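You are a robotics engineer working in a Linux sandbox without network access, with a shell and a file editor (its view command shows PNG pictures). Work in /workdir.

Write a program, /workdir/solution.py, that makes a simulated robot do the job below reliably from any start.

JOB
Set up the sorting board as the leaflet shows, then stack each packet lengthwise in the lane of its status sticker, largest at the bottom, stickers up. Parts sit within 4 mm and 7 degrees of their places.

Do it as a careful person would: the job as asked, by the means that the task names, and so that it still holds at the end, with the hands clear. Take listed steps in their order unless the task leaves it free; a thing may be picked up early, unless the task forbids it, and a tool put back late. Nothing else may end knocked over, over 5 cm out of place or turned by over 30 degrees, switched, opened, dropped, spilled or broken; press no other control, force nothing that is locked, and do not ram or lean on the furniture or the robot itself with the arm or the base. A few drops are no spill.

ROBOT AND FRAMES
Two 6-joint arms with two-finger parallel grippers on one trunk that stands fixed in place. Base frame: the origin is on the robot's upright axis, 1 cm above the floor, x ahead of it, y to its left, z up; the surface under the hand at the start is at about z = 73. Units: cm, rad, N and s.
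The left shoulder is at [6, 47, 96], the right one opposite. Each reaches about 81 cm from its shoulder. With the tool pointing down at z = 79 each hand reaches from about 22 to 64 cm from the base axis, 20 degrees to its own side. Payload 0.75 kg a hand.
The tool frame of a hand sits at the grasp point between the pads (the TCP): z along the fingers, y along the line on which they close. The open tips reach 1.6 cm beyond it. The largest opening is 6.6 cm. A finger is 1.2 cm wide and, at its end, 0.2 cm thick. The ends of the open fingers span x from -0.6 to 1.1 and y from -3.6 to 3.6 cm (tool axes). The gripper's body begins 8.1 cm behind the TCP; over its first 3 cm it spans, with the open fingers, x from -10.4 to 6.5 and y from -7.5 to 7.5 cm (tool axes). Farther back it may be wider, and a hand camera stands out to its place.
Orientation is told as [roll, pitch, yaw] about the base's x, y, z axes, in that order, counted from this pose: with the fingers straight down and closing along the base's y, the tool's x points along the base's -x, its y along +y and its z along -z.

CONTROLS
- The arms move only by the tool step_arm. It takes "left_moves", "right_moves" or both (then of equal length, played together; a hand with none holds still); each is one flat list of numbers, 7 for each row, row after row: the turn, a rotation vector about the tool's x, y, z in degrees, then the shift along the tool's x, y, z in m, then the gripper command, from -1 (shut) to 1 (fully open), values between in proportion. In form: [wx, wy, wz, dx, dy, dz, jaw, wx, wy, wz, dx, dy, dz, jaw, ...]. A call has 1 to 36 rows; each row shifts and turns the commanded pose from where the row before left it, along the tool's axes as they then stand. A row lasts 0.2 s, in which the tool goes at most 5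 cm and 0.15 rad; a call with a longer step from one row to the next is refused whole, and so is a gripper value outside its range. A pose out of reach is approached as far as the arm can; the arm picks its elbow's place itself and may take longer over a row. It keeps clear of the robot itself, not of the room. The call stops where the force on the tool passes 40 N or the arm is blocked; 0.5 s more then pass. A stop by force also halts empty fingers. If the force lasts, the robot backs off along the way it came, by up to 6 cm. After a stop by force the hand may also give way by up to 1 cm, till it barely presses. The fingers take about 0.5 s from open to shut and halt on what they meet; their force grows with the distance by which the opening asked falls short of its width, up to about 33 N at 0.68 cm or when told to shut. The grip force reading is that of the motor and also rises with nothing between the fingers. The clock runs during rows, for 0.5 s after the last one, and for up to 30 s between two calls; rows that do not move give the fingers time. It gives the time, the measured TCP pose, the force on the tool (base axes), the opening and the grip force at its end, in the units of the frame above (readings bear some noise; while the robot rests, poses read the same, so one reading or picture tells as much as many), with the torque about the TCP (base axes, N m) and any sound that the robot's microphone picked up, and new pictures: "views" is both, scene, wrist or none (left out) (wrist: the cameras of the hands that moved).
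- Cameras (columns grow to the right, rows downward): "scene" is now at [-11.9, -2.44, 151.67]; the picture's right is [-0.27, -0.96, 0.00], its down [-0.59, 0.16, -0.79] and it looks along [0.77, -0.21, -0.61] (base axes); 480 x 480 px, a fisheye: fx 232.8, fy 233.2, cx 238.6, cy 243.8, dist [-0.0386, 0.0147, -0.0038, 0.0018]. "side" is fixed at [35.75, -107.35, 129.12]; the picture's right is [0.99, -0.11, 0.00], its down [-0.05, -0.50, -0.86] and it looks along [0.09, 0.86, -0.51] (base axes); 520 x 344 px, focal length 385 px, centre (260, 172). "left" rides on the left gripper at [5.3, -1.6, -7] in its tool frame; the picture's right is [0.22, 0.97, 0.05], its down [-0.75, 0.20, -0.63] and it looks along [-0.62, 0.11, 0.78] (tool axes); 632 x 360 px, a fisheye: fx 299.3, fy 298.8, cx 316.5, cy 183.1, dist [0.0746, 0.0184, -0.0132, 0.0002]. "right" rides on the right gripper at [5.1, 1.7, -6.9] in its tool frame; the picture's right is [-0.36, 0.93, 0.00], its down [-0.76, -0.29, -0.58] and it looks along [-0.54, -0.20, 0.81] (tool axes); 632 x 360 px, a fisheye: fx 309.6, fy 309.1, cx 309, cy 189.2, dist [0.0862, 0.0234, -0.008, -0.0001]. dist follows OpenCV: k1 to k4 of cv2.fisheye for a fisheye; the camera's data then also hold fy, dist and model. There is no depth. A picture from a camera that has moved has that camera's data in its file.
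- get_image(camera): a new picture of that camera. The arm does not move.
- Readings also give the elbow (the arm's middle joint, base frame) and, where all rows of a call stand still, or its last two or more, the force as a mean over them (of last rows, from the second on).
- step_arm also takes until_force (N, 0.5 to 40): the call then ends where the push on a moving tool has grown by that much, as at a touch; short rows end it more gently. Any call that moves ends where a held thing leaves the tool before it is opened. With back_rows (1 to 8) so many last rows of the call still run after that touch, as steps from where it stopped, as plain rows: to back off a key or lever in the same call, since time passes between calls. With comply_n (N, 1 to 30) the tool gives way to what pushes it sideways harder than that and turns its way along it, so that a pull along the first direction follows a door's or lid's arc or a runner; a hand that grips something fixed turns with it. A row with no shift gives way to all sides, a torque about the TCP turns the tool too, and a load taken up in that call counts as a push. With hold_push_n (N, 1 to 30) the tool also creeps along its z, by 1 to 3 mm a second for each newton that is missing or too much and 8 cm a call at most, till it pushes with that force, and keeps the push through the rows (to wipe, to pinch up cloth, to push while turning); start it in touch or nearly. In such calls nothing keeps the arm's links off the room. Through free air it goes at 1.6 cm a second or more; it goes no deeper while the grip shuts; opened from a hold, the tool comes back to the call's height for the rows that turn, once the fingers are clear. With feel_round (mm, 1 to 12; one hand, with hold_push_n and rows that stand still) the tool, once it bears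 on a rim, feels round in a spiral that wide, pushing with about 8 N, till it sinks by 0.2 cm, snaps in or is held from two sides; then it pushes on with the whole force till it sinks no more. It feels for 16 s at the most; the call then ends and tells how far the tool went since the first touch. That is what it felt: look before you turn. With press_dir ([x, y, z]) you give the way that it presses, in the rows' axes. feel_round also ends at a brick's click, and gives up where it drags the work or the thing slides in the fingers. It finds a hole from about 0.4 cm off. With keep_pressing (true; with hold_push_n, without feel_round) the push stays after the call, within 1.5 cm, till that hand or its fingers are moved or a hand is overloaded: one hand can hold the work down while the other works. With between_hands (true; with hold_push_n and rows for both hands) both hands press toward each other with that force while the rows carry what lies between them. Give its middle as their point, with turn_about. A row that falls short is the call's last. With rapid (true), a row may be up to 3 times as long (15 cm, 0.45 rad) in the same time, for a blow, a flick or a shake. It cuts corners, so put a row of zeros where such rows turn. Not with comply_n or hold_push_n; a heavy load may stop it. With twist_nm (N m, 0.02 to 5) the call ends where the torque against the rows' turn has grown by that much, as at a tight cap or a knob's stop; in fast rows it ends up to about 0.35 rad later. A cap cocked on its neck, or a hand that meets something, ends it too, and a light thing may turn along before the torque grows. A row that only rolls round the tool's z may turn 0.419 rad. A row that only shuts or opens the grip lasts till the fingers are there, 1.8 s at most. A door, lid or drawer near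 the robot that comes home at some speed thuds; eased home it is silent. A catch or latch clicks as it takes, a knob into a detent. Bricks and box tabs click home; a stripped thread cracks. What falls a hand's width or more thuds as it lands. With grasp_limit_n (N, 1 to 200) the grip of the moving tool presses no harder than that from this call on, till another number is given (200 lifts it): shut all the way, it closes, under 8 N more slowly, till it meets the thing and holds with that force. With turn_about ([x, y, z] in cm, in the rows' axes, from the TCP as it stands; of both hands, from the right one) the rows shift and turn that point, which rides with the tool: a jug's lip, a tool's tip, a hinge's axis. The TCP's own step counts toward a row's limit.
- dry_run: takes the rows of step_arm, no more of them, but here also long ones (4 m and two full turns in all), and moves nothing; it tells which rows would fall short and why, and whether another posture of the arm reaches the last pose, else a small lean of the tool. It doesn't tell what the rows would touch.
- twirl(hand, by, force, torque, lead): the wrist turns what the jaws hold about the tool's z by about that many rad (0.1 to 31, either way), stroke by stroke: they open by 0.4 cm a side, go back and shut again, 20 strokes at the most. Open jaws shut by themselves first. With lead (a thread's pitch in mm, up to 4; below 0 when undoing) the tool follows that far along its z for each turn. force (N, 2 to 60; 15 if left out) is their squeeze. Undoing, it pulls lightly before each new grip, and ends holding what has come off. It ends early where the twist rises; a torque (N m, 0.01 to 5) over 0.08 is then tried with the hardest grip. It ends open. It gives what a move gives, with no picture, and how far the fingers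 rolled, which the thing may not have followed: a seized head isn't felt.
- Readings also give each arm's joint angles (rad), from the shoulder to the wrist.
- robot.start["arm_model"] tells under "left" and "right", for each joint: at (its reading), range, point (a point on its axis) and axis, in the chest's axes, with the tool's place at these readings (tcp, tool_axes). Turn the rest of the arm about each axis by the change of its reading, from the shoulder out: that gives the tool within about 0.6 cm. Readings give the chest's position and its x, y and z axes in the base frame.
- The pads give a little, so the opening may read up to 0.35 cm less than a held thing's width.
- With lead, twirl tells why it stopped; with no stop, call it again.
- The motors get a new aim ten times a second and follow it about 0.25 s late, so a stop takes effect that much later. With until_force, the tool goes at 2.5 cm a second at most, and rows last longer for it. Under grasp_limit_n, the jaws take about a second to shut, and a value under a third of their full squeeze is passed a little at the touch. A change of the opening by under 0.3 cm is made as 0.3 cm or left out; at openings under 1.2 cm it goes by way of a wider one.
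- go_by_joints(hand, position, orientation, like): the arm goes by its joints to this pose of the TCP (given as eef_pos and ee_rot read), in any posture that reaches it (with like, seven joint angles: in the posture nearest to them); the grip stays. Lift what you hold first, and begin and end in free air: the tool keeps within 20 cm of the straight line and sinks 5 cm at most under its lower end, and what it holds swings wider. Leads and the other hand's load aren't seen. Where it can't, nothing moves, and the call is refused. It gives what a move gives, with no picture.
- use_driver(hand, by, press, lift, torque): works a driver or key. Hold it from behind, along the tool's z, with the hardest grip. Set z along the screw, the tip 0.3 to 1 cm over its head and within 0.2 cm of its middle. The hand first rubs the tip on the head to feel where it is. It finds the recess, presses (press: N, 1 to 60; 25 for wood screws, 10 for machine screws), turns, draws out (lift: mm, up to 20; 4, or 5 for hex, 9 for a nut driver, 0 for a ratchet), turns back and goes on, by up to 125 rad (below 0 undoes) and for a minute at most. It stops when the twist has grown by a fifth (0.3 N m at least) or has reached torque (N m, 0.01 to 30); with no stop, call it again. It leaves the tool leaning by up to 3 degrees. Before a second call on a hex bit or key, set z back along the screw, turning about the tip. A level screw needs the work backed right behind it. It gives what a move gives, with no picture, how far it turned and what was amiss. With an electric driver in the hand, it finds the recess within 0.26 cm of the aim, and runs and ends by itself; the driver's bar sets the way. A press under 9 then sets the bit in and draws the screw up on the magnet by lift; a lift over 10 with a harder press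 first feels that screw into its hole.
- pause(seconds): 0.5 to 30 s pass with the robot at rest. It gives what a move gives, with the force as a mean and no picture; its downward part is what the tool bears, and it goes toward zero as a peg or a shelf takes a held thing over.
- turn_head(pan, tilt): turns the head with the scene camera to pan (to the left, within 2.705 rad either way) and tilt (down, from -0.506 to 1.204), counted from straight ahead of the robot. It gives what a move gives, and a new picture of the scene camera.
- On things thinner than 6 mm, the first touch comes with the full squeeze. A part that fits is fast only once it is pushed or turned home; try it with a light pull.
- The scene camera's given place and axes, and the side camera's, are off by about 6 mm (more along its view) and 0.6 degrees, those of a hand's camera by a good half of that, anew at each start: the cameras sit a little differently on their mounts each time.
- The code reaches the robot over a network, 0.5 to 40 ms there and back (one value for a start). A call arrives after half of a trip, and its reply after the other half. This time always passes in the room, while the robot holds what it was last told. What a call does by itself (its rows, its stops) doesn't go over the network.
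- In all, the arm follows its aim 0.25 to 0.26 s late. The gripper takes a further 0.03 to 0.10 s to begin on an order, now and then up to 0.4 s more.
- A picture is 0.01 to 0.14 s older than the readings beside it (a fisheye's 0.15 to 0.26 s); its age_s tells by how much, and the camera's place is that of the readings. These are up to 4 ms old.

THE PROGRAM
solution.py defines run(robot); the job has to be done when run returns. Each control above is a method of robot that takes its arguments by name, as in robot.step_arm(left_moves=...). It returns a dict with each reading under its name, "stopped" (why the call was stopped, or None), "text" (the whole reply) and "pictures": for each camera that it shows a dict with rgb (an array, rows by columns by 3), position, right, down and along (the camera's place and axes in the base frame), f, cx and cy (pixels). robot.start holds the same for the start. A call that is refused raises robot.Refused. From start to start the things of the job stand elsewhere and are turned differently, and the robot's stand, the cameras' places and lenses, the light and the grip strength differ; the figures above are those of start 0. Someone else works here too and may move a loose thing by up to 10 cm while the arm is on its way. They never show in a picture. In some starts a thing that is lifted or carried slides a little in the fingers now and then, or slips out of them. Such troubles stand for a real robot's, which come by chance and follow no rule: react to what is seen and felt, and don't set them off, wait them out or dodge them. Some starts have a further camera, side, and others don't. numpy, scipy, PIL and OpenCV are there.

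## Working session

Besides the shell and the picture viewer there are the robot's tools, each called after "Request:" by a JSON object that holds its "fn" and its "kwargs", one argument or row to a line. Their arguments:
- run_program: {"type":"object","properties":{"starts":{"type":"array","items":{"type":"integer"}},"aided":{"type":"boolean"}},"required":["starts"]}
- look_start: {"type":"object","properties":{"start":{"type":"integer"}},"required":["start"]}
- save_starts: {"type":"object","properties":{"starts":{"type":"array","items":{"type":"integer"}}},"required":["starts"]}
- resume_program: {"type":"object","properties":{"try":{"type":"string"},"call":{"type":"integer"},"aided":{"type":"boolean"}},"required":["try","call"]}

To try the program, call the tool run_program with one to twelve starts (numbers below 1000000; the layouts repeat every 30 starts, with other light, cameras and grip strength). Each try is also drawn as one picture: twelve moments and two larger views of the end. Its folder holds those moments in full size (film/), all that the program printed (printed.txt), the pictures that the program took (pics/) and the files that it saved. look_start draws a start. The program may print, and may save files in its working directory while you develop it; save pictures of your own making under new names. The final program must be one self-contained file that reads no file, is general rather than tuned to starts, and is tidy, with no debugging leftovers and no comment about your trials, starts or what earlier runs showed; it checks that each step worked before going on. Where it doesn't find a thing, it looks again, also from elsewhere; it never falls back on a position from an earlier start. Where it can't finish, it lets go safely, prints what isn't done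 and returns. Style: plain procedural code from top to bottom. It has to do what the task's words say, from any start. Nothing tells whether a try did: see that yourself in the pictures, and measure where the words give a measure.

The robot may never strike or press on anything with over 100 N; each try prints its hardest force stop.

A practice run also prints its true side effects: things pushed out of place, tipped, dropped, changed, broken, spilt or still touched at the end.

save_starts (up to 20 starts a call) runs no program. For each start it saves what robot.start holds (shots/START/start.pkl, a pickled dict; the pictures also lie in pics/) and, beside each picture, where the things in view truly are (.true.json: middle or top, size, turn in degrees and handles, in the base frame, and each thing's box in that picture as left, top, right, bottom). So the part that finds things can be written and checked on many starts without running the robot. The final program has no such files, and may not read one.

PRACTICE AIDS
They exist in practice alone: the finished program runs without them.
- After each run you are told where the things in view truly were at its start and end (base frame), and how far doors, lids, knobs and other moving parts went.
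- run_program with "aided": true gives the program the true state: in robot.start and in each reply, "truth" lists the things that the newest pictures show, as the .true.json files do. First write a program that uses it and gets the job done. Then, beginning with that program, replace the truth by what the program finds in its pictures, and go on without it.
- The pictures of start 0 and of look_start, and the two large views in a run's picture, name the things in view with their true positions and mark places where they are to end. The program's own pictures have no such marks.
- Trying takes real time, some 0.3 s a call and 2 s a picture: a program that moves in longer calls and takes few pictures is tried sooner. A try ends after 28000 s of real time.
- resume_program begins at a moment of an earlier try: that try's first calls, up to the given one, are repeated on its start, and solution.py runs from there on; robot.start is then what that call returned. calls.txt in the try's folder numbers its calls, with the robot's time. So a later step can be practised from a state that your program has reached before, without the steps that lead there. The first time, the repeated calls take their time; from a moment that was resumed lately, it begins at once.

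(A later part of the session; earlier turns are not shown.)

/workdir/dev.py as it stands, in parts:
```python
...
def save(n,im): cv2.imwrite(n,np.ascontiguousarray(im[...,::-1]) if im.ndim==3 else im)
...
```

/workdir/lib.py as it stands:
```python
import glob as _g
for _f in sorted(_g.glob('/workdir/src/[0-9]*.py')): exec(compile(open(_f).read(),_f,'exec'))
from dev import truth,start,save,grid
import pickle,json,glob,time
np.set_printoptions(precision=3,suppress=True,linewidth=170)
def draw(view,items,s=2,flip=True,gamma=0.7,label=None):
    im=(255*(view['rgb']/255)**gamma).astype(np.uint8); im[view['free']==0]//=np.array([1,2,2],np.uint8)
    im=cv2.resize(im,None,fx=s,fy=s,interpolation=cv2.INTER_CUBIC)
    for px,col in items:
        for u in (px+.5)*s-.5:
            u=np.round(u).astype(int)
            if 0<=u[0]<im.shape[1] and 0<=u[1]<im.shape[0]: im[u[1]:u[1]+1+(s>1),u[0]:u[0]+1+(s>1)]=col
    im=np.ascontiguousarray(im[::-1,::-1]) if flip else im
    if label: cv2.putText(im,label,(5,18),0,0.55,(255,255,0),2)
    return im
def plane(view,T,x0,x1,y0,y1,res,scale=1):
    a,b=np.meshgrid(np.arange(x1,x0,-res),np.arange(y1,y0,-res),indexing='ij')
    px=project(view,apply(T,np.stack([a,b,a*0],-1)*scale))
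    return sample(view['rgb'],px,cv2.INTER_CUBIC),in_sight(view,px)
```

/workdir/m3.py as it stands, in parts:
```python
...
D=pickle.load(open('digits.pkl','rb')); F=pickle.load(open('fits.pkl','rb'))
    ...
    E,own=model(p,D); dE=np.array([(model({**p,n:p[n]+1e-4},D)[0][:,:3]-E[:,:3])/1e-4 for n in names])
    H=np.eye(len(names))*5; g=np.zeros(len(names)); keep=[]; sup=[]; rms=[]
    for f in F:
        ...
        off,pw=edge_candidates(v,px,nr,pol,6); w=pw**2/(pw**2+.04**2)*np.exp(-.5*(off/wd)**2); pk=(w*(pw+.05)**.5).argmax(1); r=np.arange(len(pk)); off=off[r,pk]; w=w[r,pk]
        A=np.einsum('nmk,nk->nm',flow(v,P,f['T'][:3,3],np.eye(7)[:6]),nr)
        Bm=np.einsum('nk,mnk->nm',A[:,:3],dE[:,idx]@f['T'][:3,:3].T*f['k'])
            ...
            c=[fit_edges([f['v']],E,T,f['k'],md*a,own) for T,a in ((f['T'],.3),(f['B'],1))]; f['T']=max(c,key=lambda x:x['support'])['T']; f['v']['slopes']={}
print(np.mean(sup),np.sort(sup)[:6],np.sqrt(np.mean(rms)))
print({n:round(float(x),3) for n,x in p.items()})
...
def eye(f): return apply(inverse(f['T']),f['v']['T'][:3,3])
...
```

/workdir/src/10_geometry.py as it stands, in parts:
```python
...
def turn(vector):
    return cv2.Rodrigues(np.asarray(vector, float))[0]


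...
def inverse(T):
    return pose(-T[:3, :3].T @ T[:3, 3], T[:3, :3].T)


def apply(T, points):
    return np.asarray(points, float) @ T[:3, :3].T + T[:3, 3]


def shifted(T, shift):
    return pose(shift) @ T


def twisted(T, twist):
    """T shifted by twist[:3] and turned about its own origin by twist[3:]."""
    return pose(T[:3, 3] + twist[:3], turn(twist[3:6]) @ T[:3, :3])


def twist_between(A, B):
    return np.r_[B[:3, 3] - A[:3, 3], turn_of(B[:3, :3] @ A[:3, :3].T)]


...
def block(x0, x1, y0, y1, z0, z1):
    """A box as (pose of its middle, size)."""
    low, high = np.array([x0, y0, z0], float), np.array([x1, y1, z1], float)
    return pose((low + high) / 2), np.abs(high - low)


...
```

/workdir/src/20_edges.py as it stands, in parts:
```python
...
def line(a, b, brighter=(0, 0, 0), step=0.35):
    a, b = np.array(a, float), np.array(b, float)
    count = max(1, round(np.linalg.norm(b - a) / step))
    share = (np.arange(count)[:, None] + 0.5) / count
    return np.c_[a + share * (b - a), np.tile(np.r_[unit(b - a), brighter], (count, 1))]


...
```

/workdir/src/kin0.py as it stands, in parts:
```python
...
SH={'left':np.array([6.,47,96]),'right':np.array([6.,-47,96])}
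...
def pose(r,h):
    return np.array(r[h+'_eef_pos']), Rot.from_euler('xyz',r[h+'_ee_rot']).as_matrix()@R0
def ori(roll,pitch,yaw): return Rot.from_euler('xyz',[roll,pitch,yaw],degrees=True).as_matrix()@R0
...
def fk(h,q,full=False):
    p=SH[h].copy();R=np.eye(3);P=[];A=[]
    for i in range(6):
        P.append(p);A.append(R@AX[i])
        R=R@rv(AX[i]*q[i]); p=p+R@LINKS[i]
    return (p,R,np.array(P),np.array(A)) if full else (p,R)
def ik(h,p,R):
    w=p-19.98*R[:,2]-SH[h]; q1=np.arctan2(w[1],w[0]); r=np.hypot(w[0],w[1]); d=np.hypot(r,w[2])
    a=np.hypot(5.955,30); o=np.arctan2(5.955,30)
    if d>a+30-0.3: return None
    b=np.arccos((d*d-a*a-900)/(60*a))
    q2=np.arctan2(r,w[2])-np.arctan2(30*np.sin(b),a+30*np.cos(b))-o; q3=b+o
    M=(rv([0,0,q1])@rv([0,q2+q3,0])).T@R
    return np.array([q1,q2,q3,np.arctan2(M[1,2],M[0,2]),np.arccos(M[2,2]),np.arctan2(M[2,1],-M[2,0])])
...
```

View /workdir/v/a.png

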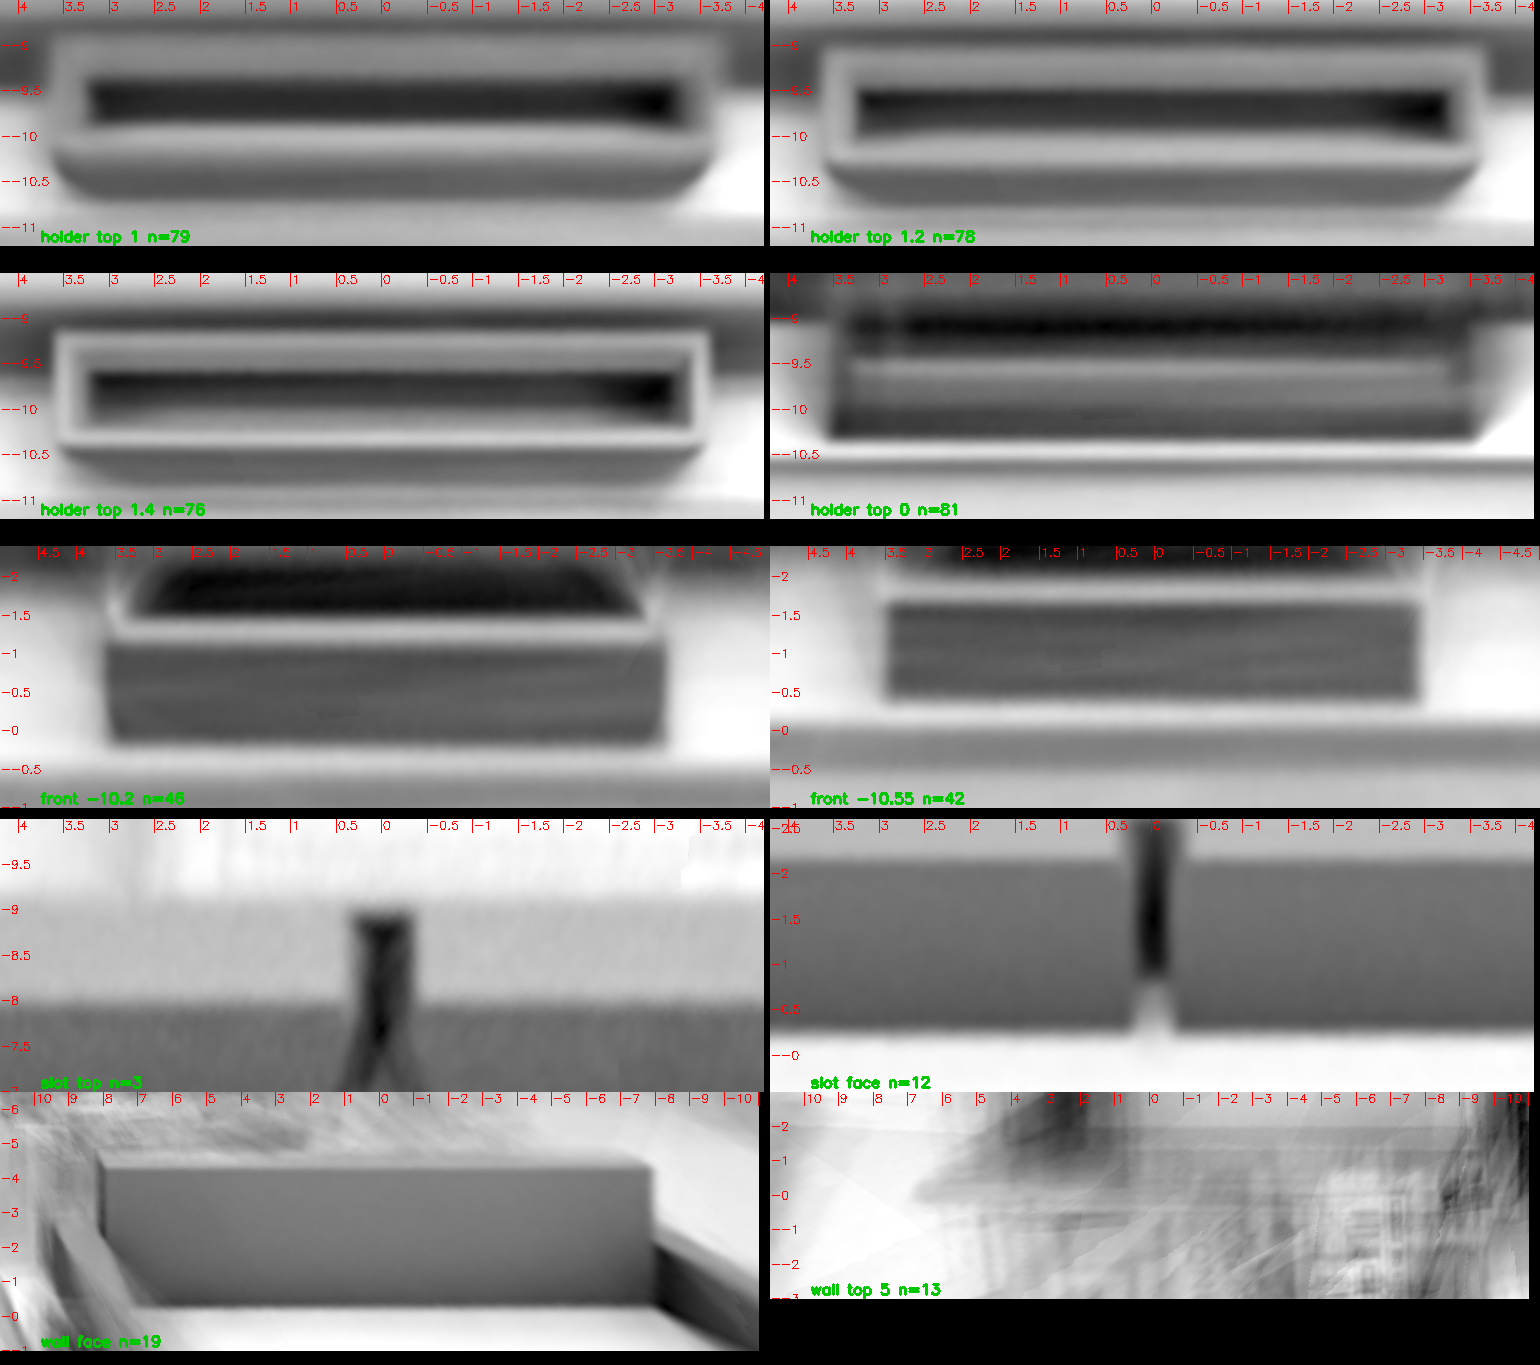

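```bash
cd /workdir; cat > bm.py <<'E'
from lib import *
PAR={}
NAMES=[]
def model(p,D):
    globals().update(p)
    E=[];own=[];NAMES.clear()
    def L(nm,a,b,br=(0,0,0),n=10): E.append(line(a,b,br,np.linalg.norm(np.subtract(a,b))/n)); NAMES.extend([nm]*n)
    for i,y in enumerate((15,5,-5,-15)):
        for poly in D[i]:
            P=np.c_[poly+[p[f'dx{i}'],y+p[f'dy{i}']],np.zeros(len(poly))]
            for a,b in zip(P,np.roll(P,-1,0)): E.append(line(a,b,np.cross(b-a,Z),0.30001)); NAMES.extend(['digit']*len(E[-1]))
    for s in (1,-1):
        for k,(a,b) in enumerate(((20,10),(10,0),(0,-10),(-10,-20))):
            own.append(block(s*xi,s*xo,a-sw,b+sw,0,h))
            L(f'foot{s}',(s*xi,a-.7,zf),(s*xi,b+.7,zf),(-s,0,-1),20)
            L(f'topin{s}',(s*xi,a-.7,h),(s*xi,b+.7,h),(0,0,0),20)
            L(f'topout{s}',(s*xo,a-.7,h),(s*xo,b+.7,h),(0,0,0),20)
            for e in (1,-1):
                L('mouth',(s*(xi+.15),b+e*tw,h),(s*(xi+.85),b+e*tw,h),(0,e,0),3)
                L('slot',(s*xi,b+e*sw,0.9),(s*xi,b+e*sw,1.7),(0,e,0),3)
        own.append(block(s*xi,s*xo,-20-sw,-ye,0,h))
        L('r1',(s*(xi+.1),-ye,h),(s*(xo-.1),-ye,h),n=3); L('r2',(s*xi,-ye,.2),(s*xi,-ye,h-.2),n=4); L('r3',(s*xo,-ye,.2),(s*xo,-ye,h-.2),n=4)
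        own.append(block(s*xi,s*xo,20,yl,0,h))
        L('l1',(s*(xi+.1),yl,h),(s*(xo-.1),yl,h),n=3); L('l2',(s*xi,yl,.2),(s*xi,yl,h-.2),n=4); L('l3',(s*xo,yl,.2),(s*xo,yl,h-.2),n=4)
        for e in (1,-1): L('wallend',(s*wx,wy+e*wt,h+.3),(s*wx,wy+e*wt,wh-.3),n=5)
    own.append(block(-wx,wx,wy-wt,wy+wt,0,wh))
    L('wfoot',(-7,wy-wt,zf),(7,wy-wt,zf),(0,-1,-1),30);L('wt1',(-7.5,wy-wt,wh),(7.5,wy-wt,wh),n=25);L('wt2',(-7.5,wy+wt,wh),(7.5,wy+wt,wh),n=25)
    L('right',(-7,-yr,zf),(7,-yr,zf),n=25)
    own.append(block(pf,xo,-ye,yl,-t,min(zf,zp,0)))
    L('pf',(pf,-21,zp),(pf,21,zp),(1,0,1),50); L('pfb',(pf,-21,-t),(pf,21,-t),(-1,0,-1),50)
    for y in (15,5,-5,-15):
        y+=hy
        own.append(block(hx-hw,hx+hw,y-hl,y+hl,0,hh))
        L('hfoot',(hx-hw,y-3.3,zp),(hx-hw,y+3.3,zp),(-1,0,-1),14)
        L('htop',(hx-hw,y-3.3,hh),(hx-hw,y+3.3,hh),(1,0,1),14)
        L('hback',(hx+hw,y-3.3,hh),(hx+hw,y+3.3,hh),(-1,0,0),14)
        for e in (1,-1):
            L(f'hin{e}',(hx+e*(hw-hi),y-3.1,hh),(hx+e*(hw-hi),y+3.1,hh),(e,0,0),14)
            L(f'hth{e}',(hx+e*ht,y-3.1,hz),(hx+e*ht,y+3.1,hz),(e,0,1),14)
            L('hend',(hx-.3,y+e*(hl-hi),hh),(hx+.3,y+e*(hl-hi),hh),(0,e,0),2)
            L('hendfoot',(hx-.5,y+e*hl,zp),(hx+.5,y+e*hl,zp),(0,e,-1),3)
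            L('hvert',(hx-hw,y+e*hl,0.1),(hx-hw,y+e*hl,hh-.1),(0,0,0),3)
        own[-1]=block(hx-hw,hx+hw,y-hl,y+hl,0,hz); own.append(block(hx-hw,hx-hw+hi,y-hl,y+hl,0,hh))
    for y in (10,0,-10): L('ffoot',(-xo,y-1,zp),(-xo,y+1,zp),(-1,0,-1),5)
    return np.concatenate(E),own
E
python3 - <<'E'
import pickle
p=pickle.load(open('par.pkl','rb')); p.update(zf=.2,zp=0,hy=0,hx=-9.8,hw=.6,hh=1.4,hi=.18,ht=.3,hz=1.2,t=.5,wx=8,wh=4.3,pf=-10.58,yr=21.4); pickle.dump(p,open('par.pkl','wb'))
s=open('m3.py').read()
s=s.replace("keep=[];","keep=[]; ST={};").replace("        A=np.einsum","        for i_,o_,w_ in zip(idx,off,w): ST.setdefault(NAMES[i_],[]).append((o_,w_))\n        A=np.einsum").replace("print(np.mean(sup)","print(' '.join('%s %.2f'%(k,np.mean([x[1] for x in v])) for k,v in ST.items()))\nprint(np.mean(sup)")
open('m3.py','w').write(s)
E
python3 m3.py >/dev/null; python3 m3.py
```

```text
digit 0.91 mouth 0.74 foot1 0.96 topin1 0.93 topout1 0.71 slot 0.62 r1 0.71 r2 0.92 topin-1 0.86 topout-1 0.92 r3 0.73 l1 0.63 l3 0.87 wallend 0.77 wfoot 0.91 wt1 0.69 wt2 0.65 right 0.84 pf 0.58 pfb 0.67 hfoot 0.82 htop 0.74 hback 0.80 hin1 0.47 hth1 0.65 hend 0.70 hvert 0.68 hin-1 0.67 hendfoot 0.82 ffoot 0.83 foot-1 0.71 hth-1 0.58 l2 0.84
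0.7894010353900011 [0.608 0.614 0.629 0.638 0.661 0.662] 0.28015109902200636
{'xi': 7.988, 'xo': 9.194, 'h': 1.941, 'sw': 0.189, 'ye': 21.478, 'wh': 4.093, 'wt': 0.292, 'wx': 7.967, 'pf': -10.655, 'hx': -9.88, 'hl': 3.57, 'hw': 0.619, 'hh': 1.368, 'hi': 0.193, 'tw': 0.389, 't': 0.613, 'wy': 20.316, 'yl': 21.506, 'dx0': 0.003, 'dx1': 0.002, 'dx2': 0.0, 'dx3': 0.003, 'dy0': -0.013, 'dy1': -0.002, 'dy2': 0.003, 'dy3': -0.004, 'zf': -0.014, 'zp': 0.024, 'hy': 0.008, 'ht': 0.445, 'hz': 0.926, 'yr': 21.418}
[20]
[33]
[45]
[7, 21]
```

```bash
cd /workdir
cat > src/30_arm.py <<'E'
# ---------------------------------------------------------------- arm kinematics

HANDS = ("left", "right")
SIDE = {"left": 1, "right": -1}
OTHER = {"left": "right", "right": "left"}
JOINT_SENSE = {"left": np.array([-1, 1, 1, -1, 1, -1]), "right": np.ones(6)}
JOINT_AXES = np.array([Z, Y, Y, Z, Y, Z])
LINKS = np.array([[0, 0, 0], [5.955, 0, 30], [0, 0, 20], [0, 0, 10], [0, 0, 10.48], [0, 0, 9.5]])
FINGERS_DOWN = np.diag([-1.0, 1.0, -1.0])


def shoulder(hand):
    return np.array([6.0, 47.0 * SIDE[hand], 96.0])


def chain(hand, q):
    """Tool pose, and a point and the direction of each joint's axis."""
    place, axes, points, directions = shoulder(hand), np.eye(3), [], []
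    for axis, angle, link in zip(JOINT_AXES, q, LINKS):
        points.append(place)
        directions.append(axes @ axis)
        axes = axes @ turn(axis * angle)
        place = place + axes @ link
    return pose(place, axes), np.array(points), np.array(directions)
E
cat > m5.py <<'E'
from lib import *
from scipy.optimize import least_squares
F=pickle.load(open('fits.pkl','rb'))
def tool(r,h): return pose(r[h+'_eef_pos'],Rotation.from_euler('xyz',r[h+'_ee_rot']).as_matrix()@FINGERS_DOWN)
for s in (5,1):
  for h in HANDS:
    G=[f for f in F if f['s']==s and f['h']==h]
    print(s,h)
    for f in G[:9]:
        Tt=tool(f['r'],h); q=np.delete(f['r'][h+'_joint angles'],2)*JOINT_SENSE[h]
        B=shifted(f['B'],[0,0,.1])
        true=B@inverse(f['T'])@Tt
        e=twist_between(Tt,true)
        print(q.round(2),'world',e[:3].round(2),(e[3:]/DEG).round(1),'tool',(e[3:]@Tt[:3,:3]/DEG).round(1),np.abs(twist_between(Tt,chain(h,q)[0])[:3]).max().round(2))
E
python3 m5.py
```

```text
5 left
[-0.85  0.32  1.44 -0.    1.37 -0.85] world [ 0.85 -0.47 -0.08] [-2.  -2.8 -2.5] tool [ 2.  -2.8  2.5] 0.03
[-0.9   0.57  1.51  0.61  1.17  0.17] world [ 0.42 -1.26 -0.25] [-1.8 -1.1 -4.1] tool [-1.6 -3.6  2.4] 0.03
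[-1.    0.72  1.2   0.26  1.21 -1.04] world [ 0.42 -0.8  -0.05] [-2.1 -2.  -3.4] tool [ 2.7 -2.5  2.6] 0.05
[-1.01  0.79  1.1   0.44  1.63 -0.94] world [ 0.58 -0.79 -0.49] [-2.1 -1.2 -3.7] tool [ 2.3 -3.2  2.1] 0.03
[-0.74  0.63  1.48  0.43  1.1  -0.7 ] world [ 0.83 -0.92 -0.08] [-1.7 -2.  -3.8] tool [ 1.7 -3.5  2.5] 0.04
[-0.92  0.62  1.53  0.65  1.06 -1.33] world [ 0.4  -0.98 -0.12] [-1.8 -0.9 -4.2] tool [ 3.5 -1.8  2.5] 0.05
[-0.43  0.31  1.98 -0.71  0.79  0.32] world [ 1.27  0.44 -0.25] [ 1.2 -3.9 -0.7] tool [-1.9 -2.6  2.5] 0.02
[-0.96  1.02  0.52  0.1   1.03 -2.42] world [-0.24 -0.51  0.31] [-1.8 -3.3 -2.6] tool [2.5 2.6 2.8] 0.04
[-0.83  0.61  1.21  0.02  1.08  0.47] world [ 0.48 -0.88  0.2 ] [-1.9 -3.3 -2.5] tool [-2.1 -3.   2.6] 0.03
5 right
[0.94 0.51 1.13 0.   1.48 0.94] world [ 0.25  1.69 -0.09] [ 3.3 -1.4 -0.5] tool [-3.3 -1.4  0.5] 0.04
[ 1.03  1.02  0.56 -0.32  1.84  1.01] world [ 0.18  1.48 -0.77] [ 3.3 -0.7  0.5] tool [-3.3 -0.7  0.2] 0.04
[ 1.02  0.95  0.81 -0.44  1.5   1.2 ] world [ 0.22  1.55 -0.57] [ 3.1 -0.6  0.7] tool [-3.1 -0.2  0.5] 0.05
[0.84 0.81 1.16 0.45 0.67 0.39] world [0.75 0.88 0.64] [ 2.4 -2.3 -2.4] tool [-1.6 -3.7  1. ] 0.02
[ 0.93  0.65  1.42 -0.32  1.08  0.94] world [-0.02  1.62 -0.33] [ 3.3 -0.9  0.1] tool [-3.1 -1.3  0.9] 0.04
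[ 0.83  0.57  1.59 -0.07  0.5  -0.74] world [-0.08  0.7   0.19] [ 3.  -1.6 -0.6] tool [ 2.  -2.6  1. ] 0.06
[ 1.02  0.89  1.   -0.52  0.73 -0.3 ] world [-0.32  0.91 -0.12] [ 3.  -0.3  0.8] tool [ 0.4 -2.9  1. ] 0.03
[0.46 0.64 1.42 0.57 0.9  0.38] world [0.83 0.5  0.23] [ 1.2 -3.4 -2.6] tool [-2.1 -3.8  0.7] 0.05
[0.75 0.56 1.67 0.65 0.53 0.17] world [0.82 0.69 0.43] [ 1.4 -2.8 -2.8] tool [-0.9 -3.9  1. ] 0.01
1 left
[-0.88  0.57  1.06  0.    1.51 -0.87] world [-0.93 -0.86 -0.43] [-1.1  2.1 -1.8] tool [1.1 2.1 1.8] 0.01
[-0.9   0.97  0.8  -0.34  1.07 -2.1 ] world [-0.14 -1.15  0.07] [-1.5  0.8 -1.4] tool [-0.9  1.7  1. ] 0.03
[-0.83  1.13  0.53 -0.01  1.18 -0.69] world [-0.6  -0.67 -0.48] [-0.6  1.3 -1.6] tool [1.  1.4 1.1] 0.08
[-0.9   0.87  1.04  0.06  1.19 -1.01] world [-0.72 -0.85 -0.49] [-0.7  2.1 -1.1] tool [0.6 2.2 1. ] 0.05
[-0.8   0.46  1.69 -0.36  0.51 -0.54] world [-0.47 -0.93 -0.46] [-0.3  0.4 -0.2] tool [ 0.3  0.4 -0.1] 0.02
[-0.74  0.75  1.   -0.2   1.26  0.72] world [-0.57 -0.58 -0.4 ] [-1.5  0.9 -1.4] tool [ 1.4 -1.2  1.2] 0.06
[-0.52  0.55  1.46 -0.52  0.85 -1.68] world [-0.29 -1.13 -0.05] [-1.7 -0.  -0.8] tool [-0.1  1.8  0.6] 0.03
[-0.82  1.04  0.64  0.28  1.34 -0.67] world [-0.76 -0.51 -0.73] [-0.2  2.2 -1.3] tool [1.  2.  1.4] 0.05
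[-0.93  0.68  1.19  0.05  0.85 -2.25] world [-0.15 -1.02 -0.41] [-0.2  1.1 -1. ] tool [-1.2  0.7  0.5] 0.01
1 right
[0.81 0.42 1.31 0.   1.41 0.81] world [-0.57 -1.29  0.71] [ 0.4  3.7 -5.8] tool [-0.4  3.7  5.8] 0.06
[0.68 0.52 1.32 0.16 1.16 0.78] world [-0.47 -1.15  0.75] [ 1.1  4.7 -5.5] tool [-0.3  3.6  6.3] 0.07
[ 0.88  0.39  1.59 -0.12  0.85  2.31] world [ 0.22 -1.43  0.39] [ 1.1  4.5 -6.6] tool [ 3.3 -0.1  7.4] 0.08
[ 1.01  1.15  0.46 -0.55  1.76  0.82] world [-0.9  -1.38 -0.03] [ 1.9  0.8 -6. ] tool [-0.4  3.6  5.2] 0.07
[ 0.83  0.5   1.72 -0.31  0.52  0.86] world [-0.4  -1.73 -0.04] [ 1.9  4.  -7.1] tool [0.6 2.6 7.9] 0.04
[0.75 0.63 1.16 0.12 1.04 0.64] world [-0.68 -1.36  0.47] [ 1.5  5.2 -5.3] tool [-0.8  3.4  6.8] 0.06
[ 1.03  0.56  1.51 -0.61  0.82  0.23] world [-0.4  -2.48 -0.13] [ 2.6  3.1 -7.3] tool [-1.8  2.5  7.7] 0.02
[ 0.81  0.28  1.86 -0.35  0.73  1.23] world [-0.34 -1.48  0.03] [ 2.   3.1 -7.2] tool [1.4 2.5 7.6] 0.08
[ 0.98  1.    0.58 -0.11  1.24  1.23] world [-0.7  -1.51  0.33] [ 1.2  4.7 -5.5] tool [1.2 3.3 6.5] 0.04
```

```bash
cd /workdir; cat > m5.py <<'E'
from lib import *
from scipy.optimize import least_squares
F=[f for f in pickle.load(open('fits.pkl','rb')) if f['sup']>.66]
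def tool(r,h): return pose(r[h+'_eef_pos'],Rotation.from_euler('xyz',r[h+'_ee_rot']).as_matrix()@FINGERS_DOWN)
def grav(h,q):
    T,P,A=chain(h,q)
    ms=[(1,.8,P[1]*.35+P[2]*.65),(2,.32,(P[2]+P[3])/2),(3,.41,(P[3]+P[4])/2),(4,.115,P[4]*.6+P[5]*.4),(5,.6,apply(T,[-.9,0,-9.5]))]
    return np.array([sum(A[j]@np.cross(c-P[j],-Z*m*.0981) for l,m,c in ms if l>=j) for j in range(6)])
LG={s:pickle.load(open(f'runs/005_start{s}/log.pkl','rb')) for s in (1,5,14)}
for f in F:
    h=f['h']; f['Tt']=tool(f['r'],h); f['q']=np.delete(f['r'][h+'_joint angles'],2)*JOINT_SENSE[h]; f['g']=grav(h,f['q'])
    f['fix']=inverse(chain(h,f['q'])[0])@f['Tt']; f['rel']=inverse(f['T'])@f['Tt']
    pr=[r for r in LG[f['s']][:f['i']] if h+'_joint angles' in r][-1]
    f['dir']=np.sign(f['q']-np.delete(pr[h+'_joint angles'],2)*JOINT_SENSE[h])
print(np.mean([f['g'] for f in F],0),np.std([f['g'] for f in F],0))
for name,sig in (('off',[0,0,0]),('flex',[1,0,0]),('flex+back',[1,1,0]),('all',[1,1,1])):
 print('==',name)
 for s in (5,1,14):
    G=[f for f in F if f['s']==s]; B0=shifted(G[0]['B'],[0,0,.1])
    S1=np.r_[[.02]*3,[.06]*3,[.35]*3,[.006]*3,sig[0]*np.array([0,.005,.005,.03,.03,.0]),sig[1]*np.array([0,0,0,.01,.01,.01]),sig[2]*np.ones(6)*.005]
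    S=np.r_[2,2,.05,.02,.02,S1,S1]
    def res(z,raw=False):
        x=z*S; B=twisted(B0,np.r_[x[:3],0,0,x[3]]); out=[]
        for f in G:
            y=x[5:35] if f['h']=='left' else x[35:]
            T=chain(f['h'],f['q']+y[:6]+y[12:18]*f['g']+y[18:24]*np.tanh(f['g']/.02)+y[24:]*f['dir'])[0]@f['fix']@pose(y[6:9],turn(y[9:12]))
            m=f['rel'].copy(); m[:3,3]*=1+x[4]
            out.append(twist_between(T,B@m))
        if raw: return np.array(out)
        return np.r_[(np.array(out)/([.05]*3+[.003]*3)).ravel(),z]
    o=least_squares(res,np.zeros(len(S)),loss='soft_l1',f_scale=2,max_nfev=12); r=res(o.x,True); x=o.x*S
    print(s,'rms',r[:,:3].std(0),r[:,3:].std(0)/DEG,'board',x[:5])
    if name in('all',):
        for y in (x[5:35],x[35:]): print('  off',(y[:6]/DEG).round(1),'mount',y[6:9].round(2),(y[9:12]/DEG).round(1),'flex',(y[13:17]/DEG).round(2),'back',(y[21:24]/DEG).round(2),'dir',(y[24:]/DEG).round(2))
E
python3 m5.py
```

```text
[ 0.     7.824  3.342  0.     0.129 -0.   ] [0.    0.882 0.207 0.158 0.136 0.017]
== off
5 rms [0.084 0.031 0.084] [0.123 0.121 0.092] board [ 0.409 -0.153  0.079  0.013 -0.   ]
1 rms [0.135 0.142 0.082] [0.178 0.196 0.162] board [ 0.065  0.713  0.001 -0.014 -0.002]
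14 rms [0.023 0.02  0.024] [0.07 0.07 0.06] board [ 0.347  0.404  0.05  -0.009  0.   ]
== flex
5 rms [0.08  0.029 0.078] [0.121 0.125 0.081] board [ 0.368 -0.166  0.071  0.012 -0.001]
1 rms [0.11  0.106 0.068] [0.126 0.139 0.353] board [ 0.109  0.721  0.001 -0.014  0.   ]
14 rms [0.049 0.07  0.032] [0.099 0.095 0.089] board [ 0.385  0.456  0.006 -0.008  0.003]
== flex+back
5 rms [0.078 0.028 0.077] [0.114 0.121 0.064] board [ 0.347 -0.161  0.054  0.012 -0.001]
1 rms [0.11  0.102 0.066] [0.132 0.142 0.314] board [ 0.115  0.728  0.001 -0.014  0.   ]
14 rms [0.021 0.015 0.022] [0.062 0.067 0.049] board [ 0.348  0.425  0.031 -0.008  0.   ]
== all
5 rms [0.069 0.025 0.077] [0.114 0.104 0.06 ] board [ 0.363 -0.187  0.043  0.012 -0.001]
  off [-0.3  0.3 -0.5  0.7 -3.7  1.3] mount [-0.24  0.05 -0.11] [-0.1 -0.   0. ] flex [ 0.    0.1  -0.07 -0.21] back [-0.04  0.02 -0.1 ] dir [-0.01 -0.   -0.02 -0.04 -0.04 -0.04]
  off [-0.6  0.3 -0.3  0.8 -3.4 -0.7] mount [0.1  0.57 0.03] [-0.3 -0.1 -0. ] flex [-0.03  0.16  0.01 -0.26] back [ 0.13 -0.1  -0.08] dir [-0.01 -0.03 -0.04  0.09 -0.07 -0.01]
1 rms [0.108 0.102 0.059] [0.135 0.141 0.314] board [ 0.089  0.733  0.001 -0.014 -0.001]
  off [ 0.6  0.3  0.3 -2.3  0.1  3.3] mount [ 0.33 -0.04  0.17] [-0.  0.  0.] flex [-0.02  0.04  0.01 -0.16] back [-0.02 -0.03 -0.07] dir [-0.04 -0.03 -0.04  0.01  0.03 -0.03]
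  off [-1.1 -0.2 -0.2  2.9  2.4  5.6] mount [ 0.21  0.15 -0.23] [-0.   0.   0.1] flex [ 0.   -0.02  0.29  0.33] back [ 0.03  0.12 -0.01] dir [-0.01 -0.05 -0.02  0.    0.05 -0.01]
14 rms [0.027 0.029 0.019] [0.084 0.087 0.057] board [ 0.378  0.402  0.008 -0.009 -0.001]
  off [-0.8  0.7  0.2  2.7 -1.9 -1.2] mount [-0.35  0.01  0.69] [ 0.2 -0.  -0. ] flex [-0.03 -0.04 -0.12 -0.68] back [-0.06  0.   -0.13] dir [-0.03 -0.01 -0.02 -0.04 -0.02 -0.01]
  off [-0.4  0.2 -0.1  1.5 -1.1  1.8] mount [0.2  0.18 0.01] [0.1 0.1 0. ] flex [-0.01 -0.04  0.11  0.01] back [-0.    0.02 -0.04] dir [-0.01  0.01  0.01 -0.02 -0.02 -0.03]
```

```bash
cd /workdir
cp src/kin0.py solution.py; cat >> solution.py <<'E'
def run(robot):
    log=[]; cmd={}
    o=open('o.txt','w')
    rng=np.random.default_rng(1)
    def jgo(h,Q,tag,still=0,**kw):
        out=[]
        for q in Q:
            p,R=fk(h,q); p0,Ra=cmd[h]
            out+=list(np.degrees(Rot.from_matrix(Ra.T@R).as_rotvec()))+list(Ra.T@(p-p0)/100)+[1]; cmd[h]=(p,R)
        r=robot.step_arm(**{h+'_moves':[float(x) for x in out]+[0,0,0,0,0,0,1]*still},**kw)
        log.append((h,tag,np.array(Q),ik(h,*pose(r,h)),r[h+'_wrist_force'],r[h+'_moment'],r['t']))
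        return r
    for h in SH:
        s=1 if h=='left' else -1
        for p,e in (([35,s*30,98],[0,0,0]),([52,s*12,92],[0,-.5,0]),([30,s*50,92],[0,0,1.])):
            r=robot.go_by_joints(hand=h,position=p,orientation=e); cmd[h]=(np.array(p,float),ori(*np.degrees(e))); q=ik(h,*cmd[h])
            print(h,r['t'],np.round(ik(h,*pose(r,h))-q,4),r['stopped'],file=o)
            for k in range(4):
                d=rng.choice([-1,1],6)*np.array([.04,.05,.05,.05,.05,.05])
                for sg in (1,-1):
                    Q=[q+sg*d*(i+1)/4 for i in range(4)]; q=Q[-1]; jgo(h,Q,'big')
                    if k==0: jgo(h,[q],'wait',3)
            d=rng.choice([-1,1],6)*.005
            for sg in (1,-1):
                for i in range(13): q=q+sg*d; jgo(h,[q],'small')
    pickle.dump(log,open('log.pkl','wb')); o.close()
E
```

```text
(no output)
```

Request:
{"fn": "run_program", "kwargs": {
  "starts": [3,6]
}}

```text
start 3: the program ran to its end; ended at 205 s after 222 calls; force stops 0; side effects: none; picture: runs/006_start3/film.png
truly, at the start (base frame, cm): short lane divider middle [38.4, 9.2, 75.6], turned -4.0 degrees; short lane divider middle [38.4, -12.2, 75.6], turned -2.0 degrees; short lane divider middle [45.4, 7.6, 75.6], turned 1.0 degrees; short lane divider middle [47.0, 44.4, 75.6], turned 97.0 degrees; yellow lane sign middle [72.3, 27.0, 76.5], turned -93.0 degrees; blue lane sign middle [69.9, -33.4, 76.5], turned -91.0 degrees; green lane sign middle [69.6, -43.8, 76.5], turned -91.0 degrees; red lane sign middle [71.5, 37.6, 76.5], turned -91.0 degrees; large done packet middle [62.6, 32.1, 75.3], turned 92.0 degrees; large problem packet middle [47.0, 25.6, 75.5], turned -110.0 degrees; large in process packet middle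 [44.4, -27.6, 75.4], turned -94.0 degrees; large pending packet middle [42.4, -47.7, 75.2], turned -92.0 degrees; medium pending packet middle [46.3, 37.1, 74.8], turned 103.0 degrees; medium problem packet middle [58.4, 41.3, 75.1], turned 116.0 degrees; medium done packet middle [62.7, 24.8, 74.9], turned 90.0 degrees; small in process packet middle [45.4, -15.1, 74.6], turned -33.0 degrees
truly, at the end (base frame, cm): short lane divider middle [38.4, 9.2, 75.6], turned -4.0 degrees; short lane divider middle [38.4, -12.2, 75.6], turned -2.0 degrees; short lane divider middle [45.4, 7.6, 75.6], turned 1.0 degrees; short lane divider middle [47.0, 44.4, 75.6], turned 97.0 degrees; yellow lane sign middle [72.3, 27.0, 76.5], turned -93.0 degrees; blue lane sign middle [69.9, -33.4, 76.5], turned -91.0 degrees; green lane sign middle [69.6, -43.8, 76.5], turned -91.0 degrees; red lane sign middle [71.5, 37.6, 76.5], turned -91.0 degrees; large done packet middle [62.6, 32.1, 75.3], turned 92.0 degrees; large problem packet middle [47.0, 25.6, 75.5], turned -110.0 degrees; large in process packet middle [44.4, -27.6, 75.4], turned -94.0 degrees; large pending packet middle [42.4, -47.7, 75.2], turned -92.0 degrees; medium pending packet middle [46.3, 37.1, 74.8], turned 103.0 degrees; medium problem packet middle [58.4, 41.3, 75.1], turned 116.0 degrees; medium done packet middle [62.7, 24.8, 74.9], turned 90.0 degrees; small in process packet middle [45.4, -15.1, 74.6], turned -33.0 degrees

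start 6: the program ran to its end; ended at 204 s after 222 calls; force stops 0; side effects: none; picture: runs/006_start6/film.png
truly, at the start (base frame, cm): short lane divider middle [29.2, -5.5, 76.1], turned 10.0 degrees; short lane divider middle [31.0, -26.3, 76.1], turned 8.0 degrees; short lane divider middle [38.5, -5.4, 76.1], turned 7.0 degrees; short lane divider middle [37.1, -25.2, 76.1], turned 0.0 degrees; yellow lane sign middle [60.0, 14.7, 77.0], turned -88.0 degrees; blue lane sign middle [63.1, -44.7, 77.0], turned -90.0 degrees; green lane sign middle [58.6, 25.4, 77.0], turned -90.0 degrees; red lane sign middle [62.4, -56.3, 77.0], turned -88.0 degrees; large done packet middle [42.4, -41.2, 75.7], turned -93.0 degrees; large problem packet middle [34.2, 9.8, 76.0], turned -88.0 degrees; large in process packet middle [41.2, -52.0, 75.9], turned -98.0 degrees; large pending packet middle [38.3, -61.3, 75.6], turned -89.0 degrees; medium pending packet middle [32.9, 18.0, 75.2], turned 101.0 degrees; medium problem packet middle [51.3, 17.7, 75.5], turned -86.0 degrees; medium done packet middle [50.2, 9.5, 75.3], turned -93.0 degrees; small in process packet middle [51.6, 29.3, 75.0], turned -104.0 degrees
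truly, at the end (base frame, cm): short lane divider middle [29.2, -5.5, 76.1], turned 10.0 degrees; short lane divider middle [31.0, -26.3, 76.1], turned 8.0 degrees; short lane divider middle [38.5, -5.4, 76.1], turned 7.0 degrees; short lane divider middle [37.1, -25.2, 76.1], turned 0.0 degrees; yellow lane sign middle [60.0, 14.7, 77.0], turned -88.0 degrees; blue lane sign middle [63.1, -44.7, 77.0], turned -90.0 degrees; green lane sign middle [58.6, 25.4, 77.0], turned -90.0 degrees; red lane sign middle [62.4, -56.3, 77.0], turned -88.0 degrees; large done packet middle [42.4, -41.2, 75.7], turned -93.0 degrees; large problem packet middle [34.2, 9.8, 76.0], turned -88.0 degrees; large in process packet middle [41.2, -52.0, 75.9], turned -98.0 degrees; large pending packet middle [38.3, -61.3, 75.6], turned -89.0 degrees; medium pending packet middle [32.9, 18.0, 75.2], turned 101.0 degrees; medium problem packet middle [51.3, 17.7, 75.5], turned -86.0 degrees; medium done packet middle [50.2, 9.5, 75.3], turned -93.0 degrees; small in process packet middle [51.6, 29.3, 75.0], turned -104.0 degrees
```

```bash
cd /workdir; cat runs/006_start3/o.txt; python3 - <<'E'
from lib import *
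im=np.full((900,1500,3),255,np.uint8)
for n,s in enumerate((3,6)):
    L=pickle.load(open(f'runs/006_start{s}/log.pkl','rb'))
    for i,l in enumerate(L):
        e=l[3]-l[2][-1]
        for j in range(6):
            cv2.circle(im,(int(10+n*750+i*3.3),int(75+150*j-e[j]*2500)),2,{'big':(255,0,0),'wait':(0,160,0),'small':(0,0,255)}[l[1]],-1)
    for h in HANDS:
        B=[l for l in L if l[0]==h and l[1]=='big']; e=np.array([l[3]-l[2][-1] for l in B]); d=np.sign([l[2][1]-l[2][0] for l in B])
        for k in range(3): print(s,h,'lag',(-e*d)[8*k:8*k+8].mean(0).round(4)*1000,'bias',e[8*k:8*k+8].mean(0).round(4)*1000)
for j in range(6):
    for v in (-.02,-.01,0,.01,.02): im[int(75+150*j-v*2500),::(1 if v==0 else 5)]=0
save('v/a.png',im)
E
```

```text
left 0.9 [ 0.0065  0.0312 -0.001  -0.0012  0.0038  0.0071] None
left 35.1 [ 0.0042  0.0056  0.0122 -0.0094  0.0131  0.0114] None
left 69.4 [-0.0083  0.0236 -0.0036  0.0066 -0.0053 -0.0045] None
right 103.9 [ 0.0055  0.0308 -0.0006 -0.0032  0.0018  0.0062] None
right 137.7 [-0.0027  0.0059  0.0112  0.0079  0.0126 -0.0032] None
right 172.7 [ 0.0057  0.0278 -0.0048 -0.0033 -0.0016  0.0104] None
3 left lag [ 4.2 16.5  7.3  4.1  6.   2.4] bias [ 2.5 17.2  5.6 -1.3 -0.4  3.8]
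3 left lag [ 3.7 22.   8.9  1.4  7.7  2.4] bias [ 0.6 26.6  7.5 -4.3  0.9  0.7]
3 left lag [ 4.1 13.6  7.8  3.4  5.2  3.3] bias [ 0.2 11.9  3.8  0.3  1.9  0.4]
3 right lag [ 3.3 16.2  9.1  1.9  3.   3.9] bias [-0.6 15.9  6.6 -1.4  0.3  0.2]
3 right lag [ 3.  21.   7.2  3.5  6.5  3.6] bias [-1.4 25.1  8.3  3.5  0.3 -1.8]
3 right lag [ 3.5 12.5  7.   3.5  4.6  4.4] bias [ 0.4 11.2  6.  -0.4 -1.2  0.6]
6 left lag [ 4.4 16.1  8.6  2.9  5.8  3.2] bias [-0.3 16.7  5.5  0.2 -0.5 -1.4]
6 left lag [ 3.  22.6  7.3  3.5  6.7  2.3] bias [ 0.7 25.4  9.1 -2.4  0.2  1.7]
6 left lag [ 3.9 13.3  8.   3.2  4.8  5.6] bias [-0.6 12.5  5.4  0.7  0.1 -0.9]
6 right lag [ 4.  15.7  7.1  4.6  4.1  3.9] bias [-0.2 13.3  8.5 -0.3 -0.7 -0.2]
6 right lag [ 3.3 21.2  7.3  3.6  3.9  3.9] bias [-0.9 26.9  7.4  2.8 -0.7 -1.9]
6 right lag [ 3.7 12.7  5.2  3.3  4.9  3.8] bias [ 0.5 11.9  6.3 -0.2 -1.9  1. ]
```

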